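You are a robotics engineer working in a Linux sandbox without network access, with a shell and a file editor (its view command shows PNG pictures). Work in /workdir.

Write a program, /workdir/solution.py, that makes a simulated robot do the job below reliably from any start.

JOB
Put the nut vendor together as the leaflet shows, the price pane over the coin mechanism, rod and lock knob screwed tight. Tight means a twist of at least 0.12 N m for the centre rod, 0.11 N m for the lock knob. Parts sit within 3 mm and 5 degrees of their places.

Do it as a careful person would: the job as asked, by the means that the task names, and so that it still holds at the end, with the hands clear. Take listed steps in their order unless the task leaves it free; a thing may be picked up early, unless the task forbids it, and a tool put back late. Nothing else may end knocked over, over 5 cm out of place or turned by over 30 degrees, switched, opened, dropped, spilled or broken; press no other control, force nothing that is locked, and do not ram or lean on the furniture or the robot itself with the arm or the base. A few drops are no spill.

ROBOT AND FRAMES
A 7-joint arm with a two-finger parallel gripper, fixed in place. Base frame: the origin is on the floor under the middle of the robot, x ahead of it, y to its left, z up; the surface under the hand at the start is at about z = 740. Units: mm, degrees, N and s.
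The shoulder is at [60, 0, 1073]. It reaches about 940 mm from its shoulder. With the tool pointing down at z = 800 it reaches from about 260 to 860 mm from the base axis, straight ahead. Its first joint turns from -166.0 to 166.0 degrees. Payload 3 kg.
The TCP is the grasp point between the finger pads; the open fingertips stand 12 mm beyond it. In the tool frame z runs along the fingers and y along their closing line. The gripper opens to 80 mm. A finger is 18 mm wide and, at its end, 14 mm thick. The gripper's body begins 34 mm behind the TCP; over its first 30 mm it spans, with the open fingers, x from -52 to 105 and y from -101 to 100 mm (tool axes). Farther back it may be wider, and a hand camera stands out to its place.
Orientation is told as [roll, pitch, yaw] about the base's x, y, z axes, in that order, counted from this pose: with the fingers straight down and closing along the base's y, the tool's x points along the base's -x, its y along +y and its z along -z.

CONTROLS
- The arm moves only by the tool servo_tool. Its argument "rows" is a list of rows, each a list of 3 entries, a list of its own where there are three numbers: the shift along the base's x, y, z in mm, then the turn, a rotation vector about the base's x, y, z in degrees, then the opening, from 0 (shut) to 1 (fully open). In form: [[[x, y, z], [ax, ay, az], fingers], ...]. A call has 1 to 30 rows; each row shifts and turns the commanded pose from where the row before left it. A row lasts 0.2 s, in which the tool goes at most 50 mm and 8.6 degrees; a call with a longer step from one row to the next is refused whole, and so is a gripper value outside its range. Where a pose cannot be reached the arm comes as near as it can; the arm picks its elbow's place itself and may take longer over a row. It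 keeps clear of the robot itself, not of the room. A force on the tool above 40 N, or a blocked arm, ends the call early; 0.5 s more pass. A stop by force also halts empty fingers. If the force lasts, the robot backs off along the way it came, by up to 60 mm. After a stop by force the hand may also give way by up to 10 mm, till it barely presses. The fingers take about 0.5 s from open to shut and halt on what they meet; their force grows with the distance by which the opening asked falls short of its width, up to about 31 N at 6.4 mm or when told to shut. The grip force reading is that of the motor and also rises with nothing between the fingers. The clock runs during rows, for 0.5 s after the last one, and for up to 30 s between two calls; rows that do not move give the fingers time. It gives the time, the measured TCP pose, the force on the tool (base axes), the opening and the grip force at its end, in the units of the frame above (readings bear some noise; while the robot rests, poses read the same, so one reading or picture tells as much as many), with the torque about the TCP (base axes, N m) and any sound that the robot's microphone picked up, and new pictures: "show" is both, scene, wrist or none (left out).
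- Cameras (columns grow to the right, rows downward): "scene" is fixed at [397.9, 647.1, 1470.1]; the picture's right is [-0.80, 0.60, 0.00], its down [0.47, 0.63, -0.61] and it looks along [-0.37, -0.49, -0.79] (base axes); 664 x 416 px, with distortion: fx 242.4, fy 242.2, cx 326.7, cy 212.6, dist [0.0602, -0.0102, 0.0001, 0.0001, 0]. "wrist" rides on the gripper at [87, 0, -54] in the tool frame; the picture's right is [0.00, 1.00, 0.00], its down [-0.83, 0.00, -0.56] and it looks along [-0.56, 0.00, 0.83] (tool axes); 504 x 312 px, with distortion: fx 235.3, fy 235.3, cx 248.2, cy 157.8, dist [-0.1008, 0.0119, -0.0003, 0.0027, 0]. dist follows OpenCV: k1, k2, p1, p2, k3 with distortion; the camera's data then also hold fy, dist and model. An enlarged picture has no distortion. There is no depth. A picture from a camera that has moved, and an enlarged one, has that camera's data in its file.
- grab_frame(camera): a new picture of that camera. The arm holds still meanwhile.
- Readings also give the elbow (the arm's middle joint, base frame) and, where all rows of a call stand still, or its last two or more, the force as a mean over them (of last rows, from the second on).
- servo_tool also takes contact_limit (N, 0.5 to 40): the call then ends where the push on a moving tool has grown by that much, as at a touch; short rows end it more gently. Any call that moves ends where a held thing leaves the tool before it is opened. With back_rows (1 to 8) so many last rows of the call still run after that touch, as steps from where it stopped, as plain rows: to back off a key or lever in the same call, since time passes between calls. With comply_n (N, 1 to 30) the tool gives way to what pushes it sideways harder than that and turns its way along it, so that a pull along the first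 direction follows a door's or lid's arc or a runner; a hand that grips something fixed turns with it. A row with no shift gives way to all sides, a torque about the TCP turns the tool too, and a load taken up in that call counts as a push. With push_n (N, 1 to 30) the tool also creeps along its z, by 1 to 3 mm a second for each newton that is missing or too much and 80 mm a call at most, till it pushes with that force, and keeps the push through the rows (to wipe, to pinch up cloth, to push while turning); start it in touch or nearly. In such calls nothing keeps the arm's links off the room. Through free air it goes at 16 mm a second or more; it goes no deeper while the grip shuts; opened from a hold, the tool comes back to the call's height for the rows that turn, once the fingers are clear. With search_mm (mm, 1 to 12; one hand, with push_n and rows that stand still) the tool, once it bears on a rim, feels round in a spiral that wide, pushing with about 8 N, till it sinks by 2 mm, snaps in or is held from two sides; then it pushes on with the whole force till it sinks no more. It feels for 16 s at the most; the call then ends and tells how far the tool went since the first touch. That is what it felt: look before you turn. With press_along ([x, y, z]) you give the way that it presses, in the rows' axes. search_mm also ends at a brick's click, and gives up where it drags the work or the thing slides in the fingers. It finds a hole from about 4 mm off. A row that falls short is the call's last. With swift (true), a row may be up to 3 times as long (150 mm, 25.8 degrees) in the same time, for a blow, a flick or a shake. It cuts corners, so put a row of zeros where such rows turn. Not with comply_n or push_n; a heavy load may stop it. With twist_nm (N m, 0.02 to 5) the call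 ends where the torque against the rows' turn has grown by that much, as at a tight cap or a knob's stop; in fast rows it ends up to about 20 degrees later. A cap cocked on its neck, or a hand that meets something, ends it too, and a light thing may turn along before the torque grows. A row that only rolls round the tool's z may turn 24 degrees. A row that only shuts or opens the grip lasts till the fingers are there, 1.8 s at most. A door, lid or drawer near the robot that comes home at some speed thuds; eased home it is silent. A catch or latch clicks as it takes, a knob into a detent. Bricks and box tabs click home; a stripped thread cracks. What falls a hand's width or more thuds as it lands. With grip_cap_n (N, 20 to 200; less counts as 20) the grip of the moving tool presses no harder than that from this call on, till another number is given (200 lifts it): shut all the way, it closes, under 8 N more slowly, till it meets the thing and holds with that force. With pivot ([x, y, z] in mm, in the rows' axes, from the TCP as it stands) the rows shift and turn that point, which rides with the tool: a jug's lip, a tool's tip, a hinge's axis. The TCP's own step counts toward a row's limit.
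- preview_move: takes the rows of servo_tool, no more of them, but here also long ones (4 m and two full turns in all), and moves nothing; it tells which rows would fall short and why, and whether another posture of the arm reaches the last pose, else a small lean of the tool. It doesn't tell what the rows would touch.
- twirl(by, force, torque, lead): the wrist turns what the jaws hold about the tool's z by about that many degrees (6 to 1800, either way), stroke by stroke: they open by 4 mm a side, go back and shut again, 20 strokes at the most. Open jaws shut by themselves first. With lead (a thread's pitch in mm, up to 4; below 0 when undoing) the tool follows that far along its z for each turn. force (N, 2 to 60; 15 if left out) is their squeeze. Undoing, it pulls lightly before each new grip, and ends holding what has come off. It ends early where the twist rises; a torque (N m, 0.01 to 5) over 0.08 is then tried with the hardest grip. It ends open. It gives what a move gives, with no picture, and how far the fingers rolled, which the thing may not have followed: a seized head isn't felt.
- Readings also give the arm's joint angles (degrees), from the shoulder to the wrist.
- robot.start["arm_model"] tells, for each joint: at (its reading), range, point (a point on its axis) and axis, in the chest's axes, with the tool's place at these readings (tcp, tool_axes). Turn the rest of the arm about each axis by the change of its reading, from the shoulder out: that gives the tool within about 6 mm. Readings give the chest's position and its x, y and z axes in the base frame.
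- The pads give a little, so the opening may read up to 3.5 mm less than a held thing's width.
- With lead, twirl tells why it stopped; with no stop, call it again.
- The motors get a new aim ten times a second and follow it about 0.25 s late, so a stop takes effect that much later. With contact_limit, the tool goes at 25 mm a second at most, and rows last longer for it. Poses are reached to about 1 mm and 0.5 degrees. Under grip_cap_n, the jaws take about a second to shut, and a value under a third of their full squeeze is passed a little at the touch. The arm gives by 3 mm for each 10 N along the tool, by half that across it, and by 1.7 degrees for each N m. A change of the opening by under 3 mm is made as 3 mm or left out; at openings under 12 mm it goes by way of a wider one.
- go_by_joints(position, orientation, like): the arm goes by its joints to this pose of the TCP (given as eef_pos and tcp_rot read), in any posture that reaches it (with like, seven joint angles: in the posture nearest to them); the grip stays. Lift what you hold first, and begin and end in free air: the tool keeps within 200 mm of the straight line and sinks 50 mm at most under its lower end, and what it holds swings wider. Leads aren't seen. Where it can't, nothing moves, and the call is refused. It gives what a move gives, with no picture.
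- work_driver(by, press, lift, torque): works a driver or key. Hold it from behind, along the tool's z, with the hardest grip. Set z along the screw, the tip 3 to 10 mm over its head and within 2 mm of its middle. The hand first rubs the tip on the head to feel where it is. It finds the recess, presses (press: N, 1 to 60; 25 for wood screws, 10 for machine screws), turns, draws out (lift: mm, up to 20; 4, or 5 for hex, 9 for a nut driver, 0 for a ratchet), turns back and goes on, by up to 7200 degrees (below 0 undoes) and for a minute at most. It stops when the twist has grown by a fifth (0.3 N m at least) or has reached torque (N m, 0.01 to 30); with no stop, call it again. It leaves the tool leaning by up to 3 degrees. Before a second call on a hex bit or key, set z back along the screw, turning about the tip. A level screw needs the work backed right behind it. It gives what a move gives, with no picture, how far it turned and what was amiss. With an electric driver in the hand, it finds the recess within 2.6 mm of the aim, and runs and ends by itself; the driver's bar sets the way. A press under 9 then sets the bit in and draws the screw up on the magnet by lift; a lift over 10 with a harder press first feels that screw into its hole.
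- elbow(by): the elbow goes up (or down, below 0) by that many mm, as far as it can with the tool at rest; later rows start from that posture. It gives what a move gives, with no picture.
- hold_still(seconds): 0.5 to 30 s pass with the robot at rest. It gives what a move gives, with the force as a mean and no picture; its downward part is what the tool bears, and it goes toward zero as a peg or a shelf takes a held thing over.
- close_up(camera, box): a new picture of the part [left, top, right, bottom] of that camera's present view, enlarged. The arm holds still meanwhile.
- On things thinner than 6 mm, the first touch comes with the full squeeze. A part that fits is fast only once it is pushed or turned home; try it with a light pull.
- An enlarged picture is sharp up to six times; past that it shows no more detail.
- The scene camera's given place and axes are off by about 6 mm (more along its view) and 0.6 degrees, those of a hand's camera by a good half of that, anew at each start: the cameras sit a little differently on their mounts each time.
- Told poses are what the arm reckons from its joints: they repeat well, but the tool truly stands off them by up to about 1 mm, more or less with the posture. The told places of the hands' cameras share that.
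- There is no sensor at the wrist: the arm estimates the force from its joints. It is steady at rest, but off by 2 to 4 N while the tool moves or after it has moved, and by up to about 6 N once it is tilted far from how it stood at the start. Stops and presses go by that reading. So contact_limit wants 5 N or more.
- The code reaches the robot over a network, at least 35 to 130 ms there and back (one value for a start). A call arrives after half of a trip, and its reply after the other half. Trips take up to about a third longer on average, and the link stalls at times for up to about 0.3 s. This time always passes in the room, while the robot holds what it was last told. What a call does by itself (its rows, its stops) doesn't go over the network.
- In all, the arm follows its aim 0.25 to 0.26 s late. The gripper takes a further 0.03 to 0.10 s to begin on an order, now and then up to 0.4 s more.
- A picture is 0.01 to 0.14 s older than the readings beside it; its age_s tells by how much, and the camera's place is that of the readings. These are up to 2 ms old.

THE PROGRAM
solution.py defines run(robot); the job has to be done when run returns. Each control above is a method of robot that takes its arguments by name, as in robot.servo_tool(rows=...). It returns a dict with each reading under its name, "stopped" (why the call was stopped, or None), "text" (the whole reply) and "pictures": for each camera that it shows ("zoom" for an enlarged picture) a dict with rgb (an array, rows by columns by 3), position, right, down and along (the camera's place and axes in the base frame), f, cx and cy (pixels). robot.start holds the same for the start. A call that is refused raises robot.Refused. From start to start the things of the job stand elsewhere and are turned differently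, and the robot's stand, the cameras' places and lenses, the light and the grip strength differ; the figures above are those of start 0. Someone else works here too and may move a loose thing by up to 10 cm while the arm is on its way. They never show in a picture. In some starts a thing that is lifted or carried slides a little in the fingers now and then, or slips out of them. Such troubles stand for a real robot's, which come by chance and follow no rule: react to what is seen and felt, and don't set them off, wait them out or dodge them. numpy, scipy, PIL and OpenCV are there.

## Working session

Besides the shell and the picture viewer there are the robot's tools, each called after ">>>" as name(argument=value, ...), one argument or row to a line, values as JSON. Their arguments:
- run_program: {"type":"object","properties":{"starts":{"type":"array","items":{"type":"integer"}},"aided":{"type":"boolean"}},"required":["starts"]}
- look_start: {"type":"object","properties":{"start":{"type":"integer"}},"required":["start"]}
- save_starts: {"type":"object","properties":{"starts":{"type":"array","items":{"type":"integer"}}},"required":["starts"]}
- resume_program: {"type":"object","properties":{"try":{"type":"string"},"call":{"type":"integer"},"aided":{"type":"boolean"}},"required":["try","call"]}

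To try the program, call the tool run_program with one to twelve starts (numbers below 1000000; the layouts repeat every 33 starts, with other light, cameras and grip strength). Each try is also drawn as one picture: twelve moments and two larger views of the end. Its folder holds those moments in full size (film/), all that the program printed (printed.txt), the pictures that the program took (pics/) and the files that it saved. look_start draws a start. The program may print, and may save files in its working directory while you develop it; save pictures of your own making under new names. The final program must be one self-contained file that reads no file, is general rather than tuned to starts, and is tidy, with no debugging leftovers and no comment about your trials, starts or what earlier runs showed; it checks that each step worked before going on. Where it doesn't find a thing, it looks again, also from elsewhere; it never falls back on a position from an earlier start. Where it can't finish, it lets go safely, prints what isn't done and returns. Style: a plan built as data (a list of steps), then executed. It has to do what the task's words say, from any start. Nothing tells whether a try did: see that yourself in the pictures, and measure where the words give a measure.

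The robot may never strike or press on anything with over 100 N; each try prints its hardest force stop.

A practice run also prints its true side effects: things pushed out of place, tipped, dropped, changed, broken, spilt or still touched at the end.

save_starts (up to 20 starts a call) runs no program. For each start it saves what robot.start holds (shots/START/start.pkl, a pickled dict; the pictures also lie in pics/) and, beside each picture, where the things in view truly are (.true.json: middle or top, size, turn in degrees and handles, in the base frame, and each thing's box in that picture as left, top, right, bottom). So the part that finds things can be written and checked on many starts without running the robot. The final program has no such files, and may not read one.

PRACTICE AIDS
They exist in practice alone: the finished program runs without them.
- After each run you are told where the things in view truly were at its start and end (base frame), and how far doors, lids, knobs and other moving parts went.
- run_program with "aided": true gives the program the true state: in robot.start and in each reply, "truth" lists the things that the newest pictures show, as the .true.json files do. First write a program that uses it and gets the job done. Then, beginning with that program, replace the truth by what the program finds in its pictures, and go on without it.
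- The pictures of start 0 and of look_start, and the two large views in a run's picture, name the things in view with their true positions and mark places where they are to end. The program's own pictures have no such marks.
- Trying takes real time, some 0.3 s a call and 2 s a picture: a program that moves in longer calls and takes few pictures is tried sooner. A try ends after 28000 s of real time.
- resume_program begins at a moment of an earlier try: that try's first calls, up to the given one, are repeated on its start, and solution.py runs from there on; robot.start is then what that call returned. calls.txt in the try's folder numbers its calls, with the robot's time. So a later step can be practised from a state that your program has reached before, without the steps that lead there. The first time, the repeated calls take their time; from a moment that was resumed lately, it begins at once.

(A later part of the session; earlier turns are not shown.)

```bash
cd /workdir && cat build.sh && wc -l dev/*.py && cat dev/p1_geom.py
```

```text
#!/bin/bash
# build.sh [test file]: dev build; build.sh final: clean build
cd /workdir/dev
if [ "$1" = final ]; then cat p[0-9]_*.py > ../solution.py; else cat p[0-9]_*.py tail.py $@ > ../solution.py; fi
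python3 -m py_compile ../solution.py
  106 dev/core.py
   38 dev/mk.py
  193 dev/p1_geom.py
  190 dev/p2_vision.py
  117 dev/p3_parts.py
  145 dev/p4_arm.py
  327 dev/p5_bench.py
  103 dev/p6_grasp.py
  136 dev/p7_job.py
   26 dev/t_job.py
    6 dev/t_stock.py
   21 dev/t_x.py
   59 dev/tail.py
   12 dev/vl.py
   42 dev/xl.py
 1521 total
import functools
import itertools
from collections import namedtuple

import cv2
import numpy as np
from scipy.spatial.transform import Rotation

TABLE = 740.0
UP = np.array([0.0, 0.0, 1.0])


# ---------------------------------------------------------------- poses

def pose(x=0.0, y=0.0, z=0.0, yaw=0.0):
    c, s = np.cos(np.radians(yaw)), np.sin(np.radians(yaw))
    return np.array([[c, -s, 0, x], [s, c, 0, y], [0, 0, 1, z], [0, 0, 0, 1.0]])


def frame(rot=np.eye(3), at=(0, 0, 0)):
    T = np.eye(4)
    T[:3, :3], T[:3, 3] = rot, at
    return T


def turn(vector):
    return Rotation.from_rotvec(np.asarray(vector, float), degrees=True).as_matrix()


def turn_between(A, B):
    """Rotation vector (degrees, base axes) that takes pose A's axes to pose B's."""
    return Rotation.from_matrix(B[:3, :3] @ A[:3, :3].T).as_rotvec(degrees=True)


def inv(T):
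    return frame(T[:3, :3].T, -T[:3, :3].T @ T[:3, 3])


def apply(T, points):
    return np.asarray(points, float) @ T[:3, :3].T + T[:3, 3]


def shifted(T, by):
    return frame(T[:3, :3], T[:3, 3] + by)


def nudged(T, step, about):
    """T shifted by step[:3] and turned by step[3:] (degrees) about a point."""
    R = turn(step[3:])
    return frame(R @ T[:3, :3], about + R @ (T[:3, 3] - about) + step[:3])


def yaw_of(T):
    return np.degrees(np.arctan2(T[1, 0] - T[0, 1], T[0, 0] + T[1, 1]))


def lean_of(T):
    return np.degrees(np.arccos(np.clip(T[2, 2], -1, 1)))


def wrap(angle, period=360.0):
    return (angle + period / 2) % period - period / 2


def norm(v):
    return np.linalg.norm(v, axis=-1)


def unit(v):
    return v / np.maximum(norm(v), 1e-9)[..., None]


# ---------------------------------------------------------------- shapes

class Prism:
    """An upright prism, round or with a convex outline; a hole if cut."""

    def __init__(self, z0, z1, outline=None, centre=None, radius=None, cut=False, edges="tbs"):
        self.z0, self.z1, self.cut, self.edges = z0, z1, cut, edges
        self.outline, self.centre, self.radius = outline, centre, radius
        if outline is not None:
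            side = unit(np.roll(outline, -1, 0) - outline)
            self.normals = np.c_[side[:, 1], -side[:, 0]]
            self.offsets = (self.normals * outline).sum(1)
        else:
            angles = np.arange(16) * np.pi / 8
            outline = centre + radius * np.c_[np.cos(angles), np.sin(angles)]
        self.corners = np.array([(x, y, z) for x, y in outline for z in (z0, z1)])
        self.low, self.high = self.corners.min(0), self.corners.max(0)

    def holds(self, p):
        inside = (p[:, 2] >= self.z0) & (p[:, 2] <= self.z1)
        q = p[inside, :2]
        if self.outline is None:
            inside[inside] = ((q - self.centre) ** 2).sum(1) <= self.radius ** 2
        else:
            inside[inside] = (q @ self.normals.T <= self.offsets).all(1)
        return inside

    def samples(self, gap, edges):
        """Points and directions along the top (t), bottom (b) and upright (s) edges."""
        def line(a, b):
            n = int(norm(b - a) / gap + 0.937)
            share = (np.arange(n) + 0.5)[:, None] / max(n, 1)
            return np.c_[a + share * (b - a), np.tile(unit(b - a), (n, 1))]

        out = [np.zeros((0, 6))]
        for z in [z for key, z in (("t", self.z1), ("b", self.z0)) if key in edges]:
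            if self.outline is None:
                n = max(16, int(2 * np.pi * self.radius / gap + 0.437))
                a = (np.arange(n) + 0.5) * 2 * np.pi / n
                ring = self.centre + self.radius * np.c_[np.cos(a), np.sin(a)]
                out.append(np.c_[ring, np.full(n, z), -np.sin(a), np.cos(a), np.zeros(n)])
            else:
                out += [line(np.r_[a, z], np.r_[b, z]) for a, b in zip(self.outline, np.roll(self.outline, -1, 0))]
        if self.outline is not None and "s" in edges:
            out += [line(np.r_[a, self.z0], np.r_[a, self.z1]) for a in self.outline]
        return np.vstack(out)


def block(x0, x1, y0, y1, z0, z1, **more):
    (x0, x1), (y0, y1) = sorted((x0, x1)), sorted((y0, y1))
    return Prism(z0, z1, outline=np.array([[x0, y0], [x1, y0], [x1, y1], [x0, y1]], float), **more)


def square(side, z0, z1, x=0.0, y=0.0, **more):
    return block(x - side / 2, x + side / 2, y - side / 2, y + side / 2, z0, z1, **more)


def disc(diameter, z0, z1, x=0.0, y=0.0, **more):
    return Prism(z0, z1, centre=np.array([x, y], float), radius=diameter / 2, **more)


class Shape:
    """Prisms added and cut in their order, with the outer edges that a picture can show."""

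    def __init__(self, prisms, gap=2.0, clear=False):
        self.prisms, self.gap, self.clear = prisms, gap, clear
        solid = [p for p in prisms if not p.cut]
        self.low, self.high = np.min([p.low for p in solid], 0), np.max([p.high for p in solid], 0)
        self.middle = (self.low + self.high) / 2
        self.corners = np.array(list(itertools.product(*zip(self.low, self.high))))
        self.points, self.tangents, self.outward = self.outer([p.samples(gap, p.edges) for p in prisms])
        self.rims = self.outer([p.samples(max(gap, 2.5), "t") for p in prisms])[0]

    def outer(self, samples):
        """Those edge samples that lie on a convex edge: their points, directions and outward normals."""
        p, t = np.hsplit(np.vstack(samples), 2)
        a = unit(np.cross(t, np.where(np.abs(t[:, 2:]) > 0.5, [0.8, 0.6, 0], UP)))
        angles = np.radians(np.arange(16) * 22.5 + 11)[:, None, None]
        ring = np.cos(angles) * a + np.sin(angles) * np.cross(t, a)
        filled = self.holds((p + 0.2 * ring).reshape(-1, 3)).reshape(16, -1)
        kept = (filled.sum(0) > 0) & (filled.sum(0) < 7)
        return p[kept], t[kept], -unit((ring * filled[..., None]).sum(0))[kept]

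    def holds(self, p):
        inside = np.zeros(len(p), bool)
        for prism in self.prisms:
            inside[prism.holds(p)] = not prism.cut
        return inside

    def edges_from(self, eye):
        """The edges, with the flanks of round pieces as seen from the eye (own axes)."""
        out = [np.c_[self.points, self.tangents, self.outward]]
        for c in self.prisms:
            if c.outline is None and not c.cut and "s" in c.edges:
                d = eye[:2] - c.centre
                if norm(d) > 2 * c.radius:
                    n = int((c.z1 - c.z0) / self.gap + 0.937)
                    z = c.z0 + (np.arange(n) + 0.5) / n * (c.z1 - c.z0)
                    for side in (-1, 1):
                        a = np.arctan2(d[1], d[0]) + side * np.arccos(c.radius / norm(d))
                        r = np.array([np.cos(a), np.sin(a)])
                        out.append(np.c_[np.tile(c.centre + c.radius * r, (n, 1)), z, np.tile(np.r_[UP, r, 0], (n, 1))])
        out = np.vstack(out)
        return out[:, :3], out[:, 3:6], out[:, 6:]

    def hides(self, points, eye):
        """Which of the points this shape hides from the eye (own axes)."""
        hidden = np.zeros(len(points), bool)
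        ray = unit(eye - points)
        ray[np.abs(ray) < 1e-9] = 1e-9
        a, b = (self.low - points) / ray, (self.high - points) / ray
        near = np.maximum(np.minimum(a, b).max(1), 0)
        far = np.minimum(np.maximum(a, b).min(1), norm(eye - points))
        through = np.flatnonzero(far > near)
        if len(through) and not self.clear:
            steps = np.r_[0.1, 0.5, 1.0, np.arange(1.8, (far - near)[through].max(), 1.6)]
            along = near[through, None] + steps
            rows, cols = np.nonzero(along < far[through, None])
            hit = self.holds(points[through[rows]] + along[rows, cols, None] * ray[through[rows]])
            hidden[through[rows[hit]]] = True
        return hidden
```

```bash
cd /workdir && cat dev/p2_vision.py dev/p3_parts.py
```

```text
# ---------------------------------------------------------------- pictures and fitting

class View:
    """A picture without distortion, its camera's pose, and the things that hide others in it."""

    def __init__(self, picture, mount=np.eye(4), screens=()):
        self.rgb, self.f = picture["rgb"], picture["f"]
        self.centre = np.array([picture["cx"], picture["cy"]]) - 0.5
        axes = np.array([picture["right"], picture["down"], picture["along"]]).T
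        self.told = frame(Rotation.from_matrix(axes).as_matrix(), picture["position"])
        self.pose = self.told @ mount
        self.size = np.array(self.rgb.shape[1::-1])
        self.screens = list(screens)
        self.smooth = cv2.GaussianBlur(self.rgb.astype(np.float32), (0, 0), 0.7)

    @property
    def eye(self):
        return self.pose[:3, 3]

    def project(self, points):
        q = (points - self.eye) @ self.pose[:3, :3]
        return q[..., :2] / np.maximum(q[..., 2:], 1.0) * self.f + self.centre

    def ground(self, pixels, z):
        """Where the pixels' rays meet the level z."""
        pixels = np.asarray(pixels, float)
        ray = np.concatenate([(pixels - self.centre) / self.f, np.ones(pixels.shape[:-1] + (1,))], -1) @ self.pose[:3, :3].T
        return self.eye + ray * (z - self.eye[2]) / np.minimum(ray[..., 2:], -1e-3)

    def within(self, pixels, margin=3):
        return ((pixels > margin) & (pixels < self.size - 1 - margin)).all(-1)

    def scale(self, point):
        """Pixels to a millimetre at that point."""
        return self.f / max((point - self.eye) @ self.pose[:3, 2], 1.0)

    def colours(self, pixels):
        flat = pixels.reshape(len(pixels), -1, 2).astype(np.float32)
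        got = cv2.remap(self.smooth, flat, None, cv2.INTER_CUBIC, borderMode=cv2.BORDER_REPLICATE)
        return got.reshape(pixels.shape[:-1] + (3,))

    def hidden(self, points, others=()):
        out = np.zeros(len(points), bool)
        for shape, T in [*others, *self.screens]:
            out |= shape.hides(apply(inv(T), points), apply(inv(T), self.eye))
        return out

    def visible(self, shape, T, others=(), most=1500):
        """The shape's edge points and directions (own axes) that this view shows."""
        p, t, outward = (a[::1 + len(a) // most] for a in shape.edges_from(apply(inv(T), self.eye)))
        keep = self.within(self.project(apply(T, p)))
        keep &= norm(np.cross(unit(apply(inv(T), self.eye) - p), t)) > 0.2
        keep[keep] = ~self.hidden(apply(T, p[keep] + 0.15 * outward[keep]), [(shape, T), *others])
        return p[keep], t[keep]

    def lines(self, T, p, t):
        """Pixels of edge points and the unit normals of their edges in the picture."""
        at = self.project(apply(T, p))
        along = unit(self.project(apply(T, p + 0.1 * t)) - at)
        return at, np.c_[-along[:, 1], along[:, 0]]

    def edges_near(self, at, normal, reach):
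        """For each point, the offset to the likeliest edge along its normal, and that edge's strength."""
        steps = np.arange(-reach - 1.5, reach + 1.6, 0.5)
        along = np.c_[normal[:, 1], -normal[:, 0]]
        grid = at[:, None] + steps[:, None] * normal[:, None]
        strip = np.mean([self.colours(grid + k * along[:, None]) for k in (-1.5, 0, 1.5)], 0)
        slope = norm(strip[:, 2:] - strip[:, :-2])
        steps = steps[2:-2]
        left, mid, right = slope[:, :-2], slope[:, 1:-1], slope[:, 2:]
        strength = np.clip((mid - 1.5) / (mid + 5.0), 0, 1) * ((mid >= left) & (mid > right))
        best = np.argmax(strength * np.exp(-0.5 * (steps / (0.8 * reach)) ** 2), 1)
        pick = np.arange(len(at)), best
        bend = np.minimum(left[pick] - 2 * mid[pick] + right[pick], -1e-6)
        return steps[best] + np.clip(0.25 * (left[pick] - right[pick]) / bend, -0.5, 0.5), strength[pick]

    def responses(self, spread):
        """For eight edge directions, how clearly such an edge runs within `spread` pixels."""
        gx, gy = (cv2.Sobel(self.smooth, -1, *d, ksize=3) / 8 for d in ((1, 0), (0, 1)))
        slopes = [norm(gx * np.cos(a) + gy * np.sin(a)) for a in np.arange(8) * np.pi / 8]
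        size = 2 * int(spread) + 1
        kernel = cv2.getStructuringElement(cv2.MORPH_ELLIPSE, (size, size))
        out = []
        for k, slope in enumerate(slopes):
            clean = np.maximum(slope - 1.5 * slopes[k - 4] - 1.5, 0).astype(np.float32)
            out.append(cv2.GaussianBlur(cv2.dilate(clean / (clean + 5), kernel), (0, 0), 0.5 + 0.5 * spread))
        return np.array(out)


def scan(view, shape, poses, shifts, spread, others=(), keep=1):
    """Tries each pose with each shift, `spread` mm apart; gives the best shift of the best poses."""
    maps = view.responses(0.6 * spread * view.scale(apply(poses[0], shape.middle)))
    found = []
    for T in poses:
        p, t = view.visible(shape, T, others, 500)
        if len(p) < 12:
            continue
        normal = view.lines(T, p, t)[1]
        bins = np.round(np.arctan2(normal[:, 1], normal[:, 0]) * 8 / np.pi).astype(int) % 8
        at = view.project(apply(T, p) + shifts[:, None])
        u, v = np.clip(np.round(at), 0, view.size - 1).astype(int).transpose(2, 0, 1)
        score = np.where(view.within(at, 0), maps[bins, v, u], 0.1).mean(1)
        found.append((score.max(), shifted(T, shifts[score.argmax()])))
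    return [T for _, T in sorted(found, key=lambda pair: -pair[0])[:keep]]


def level_scan(view, shape, T, span, count, yaws, others, keep=1):
    """A scan over level shifts up to `span` and the given turns."""
    grid = np.linspace(-span, span, 2 * count + 1)
    poses = [nudged(T, np.array([0, 0, 0, 0, 0, yaw]), apply(T, shape.middle)) for yaw in yaws]
    return scan(view, shape, poses, np.array([(x, y, 0) for x in grid for y in grid]), span / count, others, keep)


def adjust(items, slack, values, reaches):
    """Finds the values that draw shapes' edges onto the edges in pictures.

    items: (view, shape, place, others), where place(values) is the shape's pose.
    slack: how far each value is expected to lie from zero.
    Gives the values and, for each item, the numbers of edge points that fit and that are in view.
    """
    stiff = np.diag(1 / np.maximum(np.asarray(slack, float), 1e-3) ** 2)
    for k, reach in enumerate(reaches):
        if k in (0, 2):
            seen = [view.visible(shape, place(values), others) for view, shape, place, others in items]
        counts = np.array([len(p) for p, _ in seen])
        if counts.sum() < 10:
            return values, 0 * counts, counts
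        rows, errors, strengths = [], [], []
        for (view, _, place, _), (p, t) in zip(items, seen):
            if len(p):
                at, normal = view.lines(place(values), p, t)
                offset, strength = view.edges_near(at, normal, reach)
                moved = [view.project(apply(place(values + step), p)) for step in 0.01 * np.eye(len(values))]
                rows.append(((np.array(moved) - at) * normal).sum(-1).T / 0.01)
                errors.append(offset)
                strengths.append(strength)
        J, error, strength = np.vstack(rows), np.concatenate(errors), np.concatenate(strengths)
        trust = strength * np.repeat(np.minimum(1.0, 60 / np.maximum(counts, 1)), counts) / 0.35 ** 2
        step = np.zeros(len(values))
        for width in (1.5 * reach, 1.0 * reach, 0.7 * reach, 0.7 * reach):
            w = trust * np.clip(1 - ((error - J @ step) / width) ** 2, 0, 1) ** 2
            step = np.linalg.solve(J.T @ (J * w[:, None]) + stiff, J.T @ (w * error) - stiff @ values)
        values = values + step
    good = (np.abs(error - J @ step) < 0.9) & (strength > 0.2)
    return values, np.array([part.sum() for part in np.split(good, np.cumsum(counts)[:-1])]), counts


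Fit = namedtuple("Fit", "pose share points")


def fit(views, shape, prior, slack, others=(), start=None, about=None, axes=np.eye(3), reaches=(6, 4, 2.5, 1.5, 1.5)):
    """The shape's pose in the views, and the share of its visible edge points that lie on edges.

    slack: the expected error of `prior`, as shifts (mm) and turns (degrees)
    along `axes` about the shape's point `about`. The search begins at `start`.
    """
    about = shape.middle if about is None else about
    pivot = apply(prior, about)

    def place(values):
        return nudged(prior, np.r_[axes @ values[:3], axes @ values[3:]], pivot)

    start = prior if start is None else start
    values = np.r_[(apply(start, about) - pivot) @ axes, turn_between(prior, start) @ axes]
    values, good, counts = adjust([(view, shape, place, others) for view in views], slack, values, reaches)
    return Fit(place(values), good.sum() / max(counts.sum(), 1), int(counts.sum()))


ON_TABLE = (6, 6, 0.3, 0.1, 0.1, 6)
UNCALIBRATED = (6, 6, 6, 0.4, 0.4, 6)


def match(view, kind, rough, span, others=(), any_yaw=False, slack=ON_TABLE):
    """The best fit of a standing part within `span` of a rough pose."""
    shape = kind.shape
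    step = np.clip(400 / norm((shape.high - shape.low)[:2]), 2.5, 8)
    yaws = np.arange(0, kind.period, step) if any_yaw else step * np.arange(-2, 3)
    fits = [Fit(rough, 0.0, 0)]
    for coarse in level_scan(view, shape, rough, span, 10, yaws if kind.period else [0], others, 3):
        for fine in level_scan(view, shape, coarse, 1 + span / 8, 5, [-step / 3, 0, step / 3] if kind.period else [0], others):
            fits.append(fit([view], shape, fine, slack, others, reaches=(4, 3, 2, 1.5, 1.5)))
    best = max(fits, key=lambda found: found.share)
    if any_yaw and kind.period == 360 and best.points:
        pivot = apply(best.pose, (0, kind.patch[2], 0))
        for yaw in (90, 180, 270):
            turned = nudged(best.pose, np.array([0, 0, 0, 0, 0, yaw]), pivot)
            fits.append(fit([view], shape, turned, slack, others, reaches=(4, 3, 2, 1.5, 1.5)))
    return max(fits, key=lambda found: found.share)


# ---------------------------------------------------------------- the parts
# Each part's origin is on its underside; its front is its -y.

def body_shape():
    return Shape([square(141, 0, 8, edges=""), square(130, 8, 84, edges="ts"), square(120, 12, 84, cut=True, edges="t"),
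                  block(-25, 25, -65, -60, 39, 84, cut=True), block(-24, 24, -85, -65, 8, 34, edges=""),
                  block(-60, 60, 13.4, 17.4, 12, 16, edges="t"), disc(12, 12, 112), disc(6, 112, 128, edges="s")])


def mechanism_shape():
    return Shape([block(-29.85, 29.85, -6.05, -3.25, 0, 44, edges="ts"), block(-24.4, 24.4, -3.25, 2.5, 0, 44, edges="ts"),
                  block(-24.4, 24.4, 2.5, 3.3, 0, 35.8, edges=""), block(-29.85, 29.85, 3.3, 6.05, 0, 35.8, edges="ts"),
                  block(-18.5, 18.5, 6.05, 17.6, 0.5, 33), block(-16.3, 16.3, -19.5, -9.2, 13, 19.5, edges="t")], 1.2)


def drawer_shape():
    return Shape([block(-58, 58, -20.25, 20.25, 0, 49.6, edges="t"),
                  block(-55.7, 55.7, -17.95, 17.95, 2, 49.6, cut=True, edges="t"), block(-2, 2, -17.5, 17.5, 2, 69.6)])


def deck_shape():
    return Shape([square(118, 0, 6.7, edges=""), square(130, 6.7, 26.8), disc(84, 10.9, 26.8, cut=True),
                  *[square(14.5, 10.9, 26.8, x, y, cut=True, edges="t") for x, y in CORNERS],
                  disc(12.8, 0, 10.9, cut=True, edges="t"), disc(20.6, 0, 10.9, 0, -26.9, cut=True, edges="t"),
                  disc(8, 26.8, 35, 0, -47), disc(4, 35, 42.5, 0, -47)])


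def wheel_shape():
    return Shape([disc(82, 0, 13.7), disc(22.2, 13.7, 23.6), disc(13, 0, 23.6, cut=True, edges="t"),
                  *[disc(22.9, 0, 13.7, x, y, cut=True, edges="t") for x, y in POCKETS]], 1.5)


def sleeve_shape():
    return Shape([disc(22, 0, 12), disc(27, 12, 20.3), disc(21, 12, 20.3, cut=True, edges="t")], 1.0)


def cover_shape():
    arc = np.radians(np.linspace(-54.2, 54.2, 13) - 90)
    return Shape([disc(25.8, 0, 2.7), Prism(0, 2.7, np.vstack([[0, 0], 41 * np.c_[np.cos(arc), np.sin(arc)]]), edges="t"),
                  block(-6.9, 6.9, -52, -40, 0, 2.7), block(-1.7, 1.7, -38.7, -17.3, 2.7, 19.8),
                  disc(7.1, 0, 2.7, cut=True, edges="t"), disc(5, 0, 2.7, 0, -47, cut=True, edges="t")], 1.0)


def rod_shape():
    return Shape([disc(16, 0, 80), disc(6, 80, 110, edges="s")], 1.0)


def post_shape():
    return Shape([square(5.8, 0, 110, edges="t"),
                  *[square(4.8, 0, 110, x, y, edges="t") for x in (-4.5, 4.5) for y in (-4.5, 4.5)]], 0.6)


def pane_shape():
    return Shape([block(-51, 51, -1.5, 1.5, 0, 93)], clear=True)


def lid_shape():
    return Shape([square(133.4, 0, 9.3), disc(39.3, 9.3, 21.3), disc(7.25, 0, 21.3, cut=True, edges="t")])


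def knob_shape():
    return Shape([disc(27.5, 0, 17, edges=""), disc(22, 17, 19.5, edges="t")], 0.7)


def post_rack_shape():
    return Shape([block(-55, 55, -75, 75, 0, 19.4), square(18, 5, 19.4, *ROD_HOLE, cut=True, edges="t"),
                  *[square(16.4, 5, 19.4, x, y, cut=True, edges="t") for x, y in POST_HOLES]])


def pane_rack_shape():
    return Shape([block(-62, 62, -75, 75, 0, 19.4),
                  *[block(-53, 53, y - 2.25, y + 2.25, 5, 19.4, cut=True, edges="t") for y in SLOTS]])


def leaflet_shape():
    """The leaning leaflet and its easel, as steps that begin at its lower edge."""
    return Shape([block(-220, 220, 0.5 * z - 10, 190, z, z + 15) for z in range(0, 270, 15)], 8.0)


CORNERS = [(x, y) for x in (-54.6, 54.6) for y in (-54.6, 54.6)]
POCKETS = [(26.4 * np.cos(a), 26.4 * np.sin(a)) for a in np.radians([90, 210, 330])]
POST_HOLES = [(x, y) for x in (-28, 28) for y in (0, 50)]
ROD_HOLE = (0, -50)
SLOTS = (-54, -18, 18, 54)

# period: the turn after which the part looks the same (0 if round)
# patch: the width, length, middle's y and height of the coloured patch that it shows from above
Kind = namedtuple("Kind", "name shape period colour patch enough", defaults=(None, None, 0.5))

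BODY = Kind("body", body_shape(), 360, "red", (130, 130, 0, 84))
MECHANISM = Kind("coin mechanism", mechanism_shape(), 360, "grey", (56, 26, 2, 33))
DRAWER = Kind("coin drawer", drawer_shape(), 180, "dark", (116, 40, 0, 50))
DECK = Kind("deck", deck_shape(), 360, "dark", (130, 130, 0, 27))
WHEEL = Kind("wheel", wheel_shape(), 120, "white", (74, 74, 0, 14))
SLEEVE = Kind("sleeve", sleeve_shape(), 0, "orange", (24, 24, 0, 18))
COVER = Kind("chute cover", cover_shape(), 360, "blue", (44, 44, -22, 3))
ROD = Kind("centre rod", rod_shape(), 0)
POST = Kind("post", post_shape(), 90)
PANE = Kind("clear pane", pane_shape(), 180)
PRICE_PANE = PANE._replace(name="price pane")
LID = Kind("lid", lid_shape(), 90, "red", (133, 133, 0, 9))
KNOB = Kind("lock knob", knob_shape(), 0, "grey", (24, 24, 0, 18))
POST_RACK = Kind("post rack", post_rack_shape(), 360, "wood", (110, 150, 0, 19))
PANE_RACK = Kind("pane rack", pane_rack_shape(), 180, "wood", (124, 150, 0, 19))
LEAFLET = Kind("leaflet", leaflet_shape(), 360)


@functools.lru_cache(maxsize=None)
def finger_shape(opening):
    """Both fingers in the tool's frame."""
    return Shape([block(-half, half, side * opening / 2, side * (opening / 2 + thick), z0, z1)
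                  for side in (-1, 1) for half, thick, z0, z1 in ((9, 14.5, -5, 11.5), (11, 27, -34, -5))], 3.0)


PALM = Shape([block(-52, 105, -101, 101, -64, -34), block(-65, 110, -105, 105, -230, -64)], 12.0)
```

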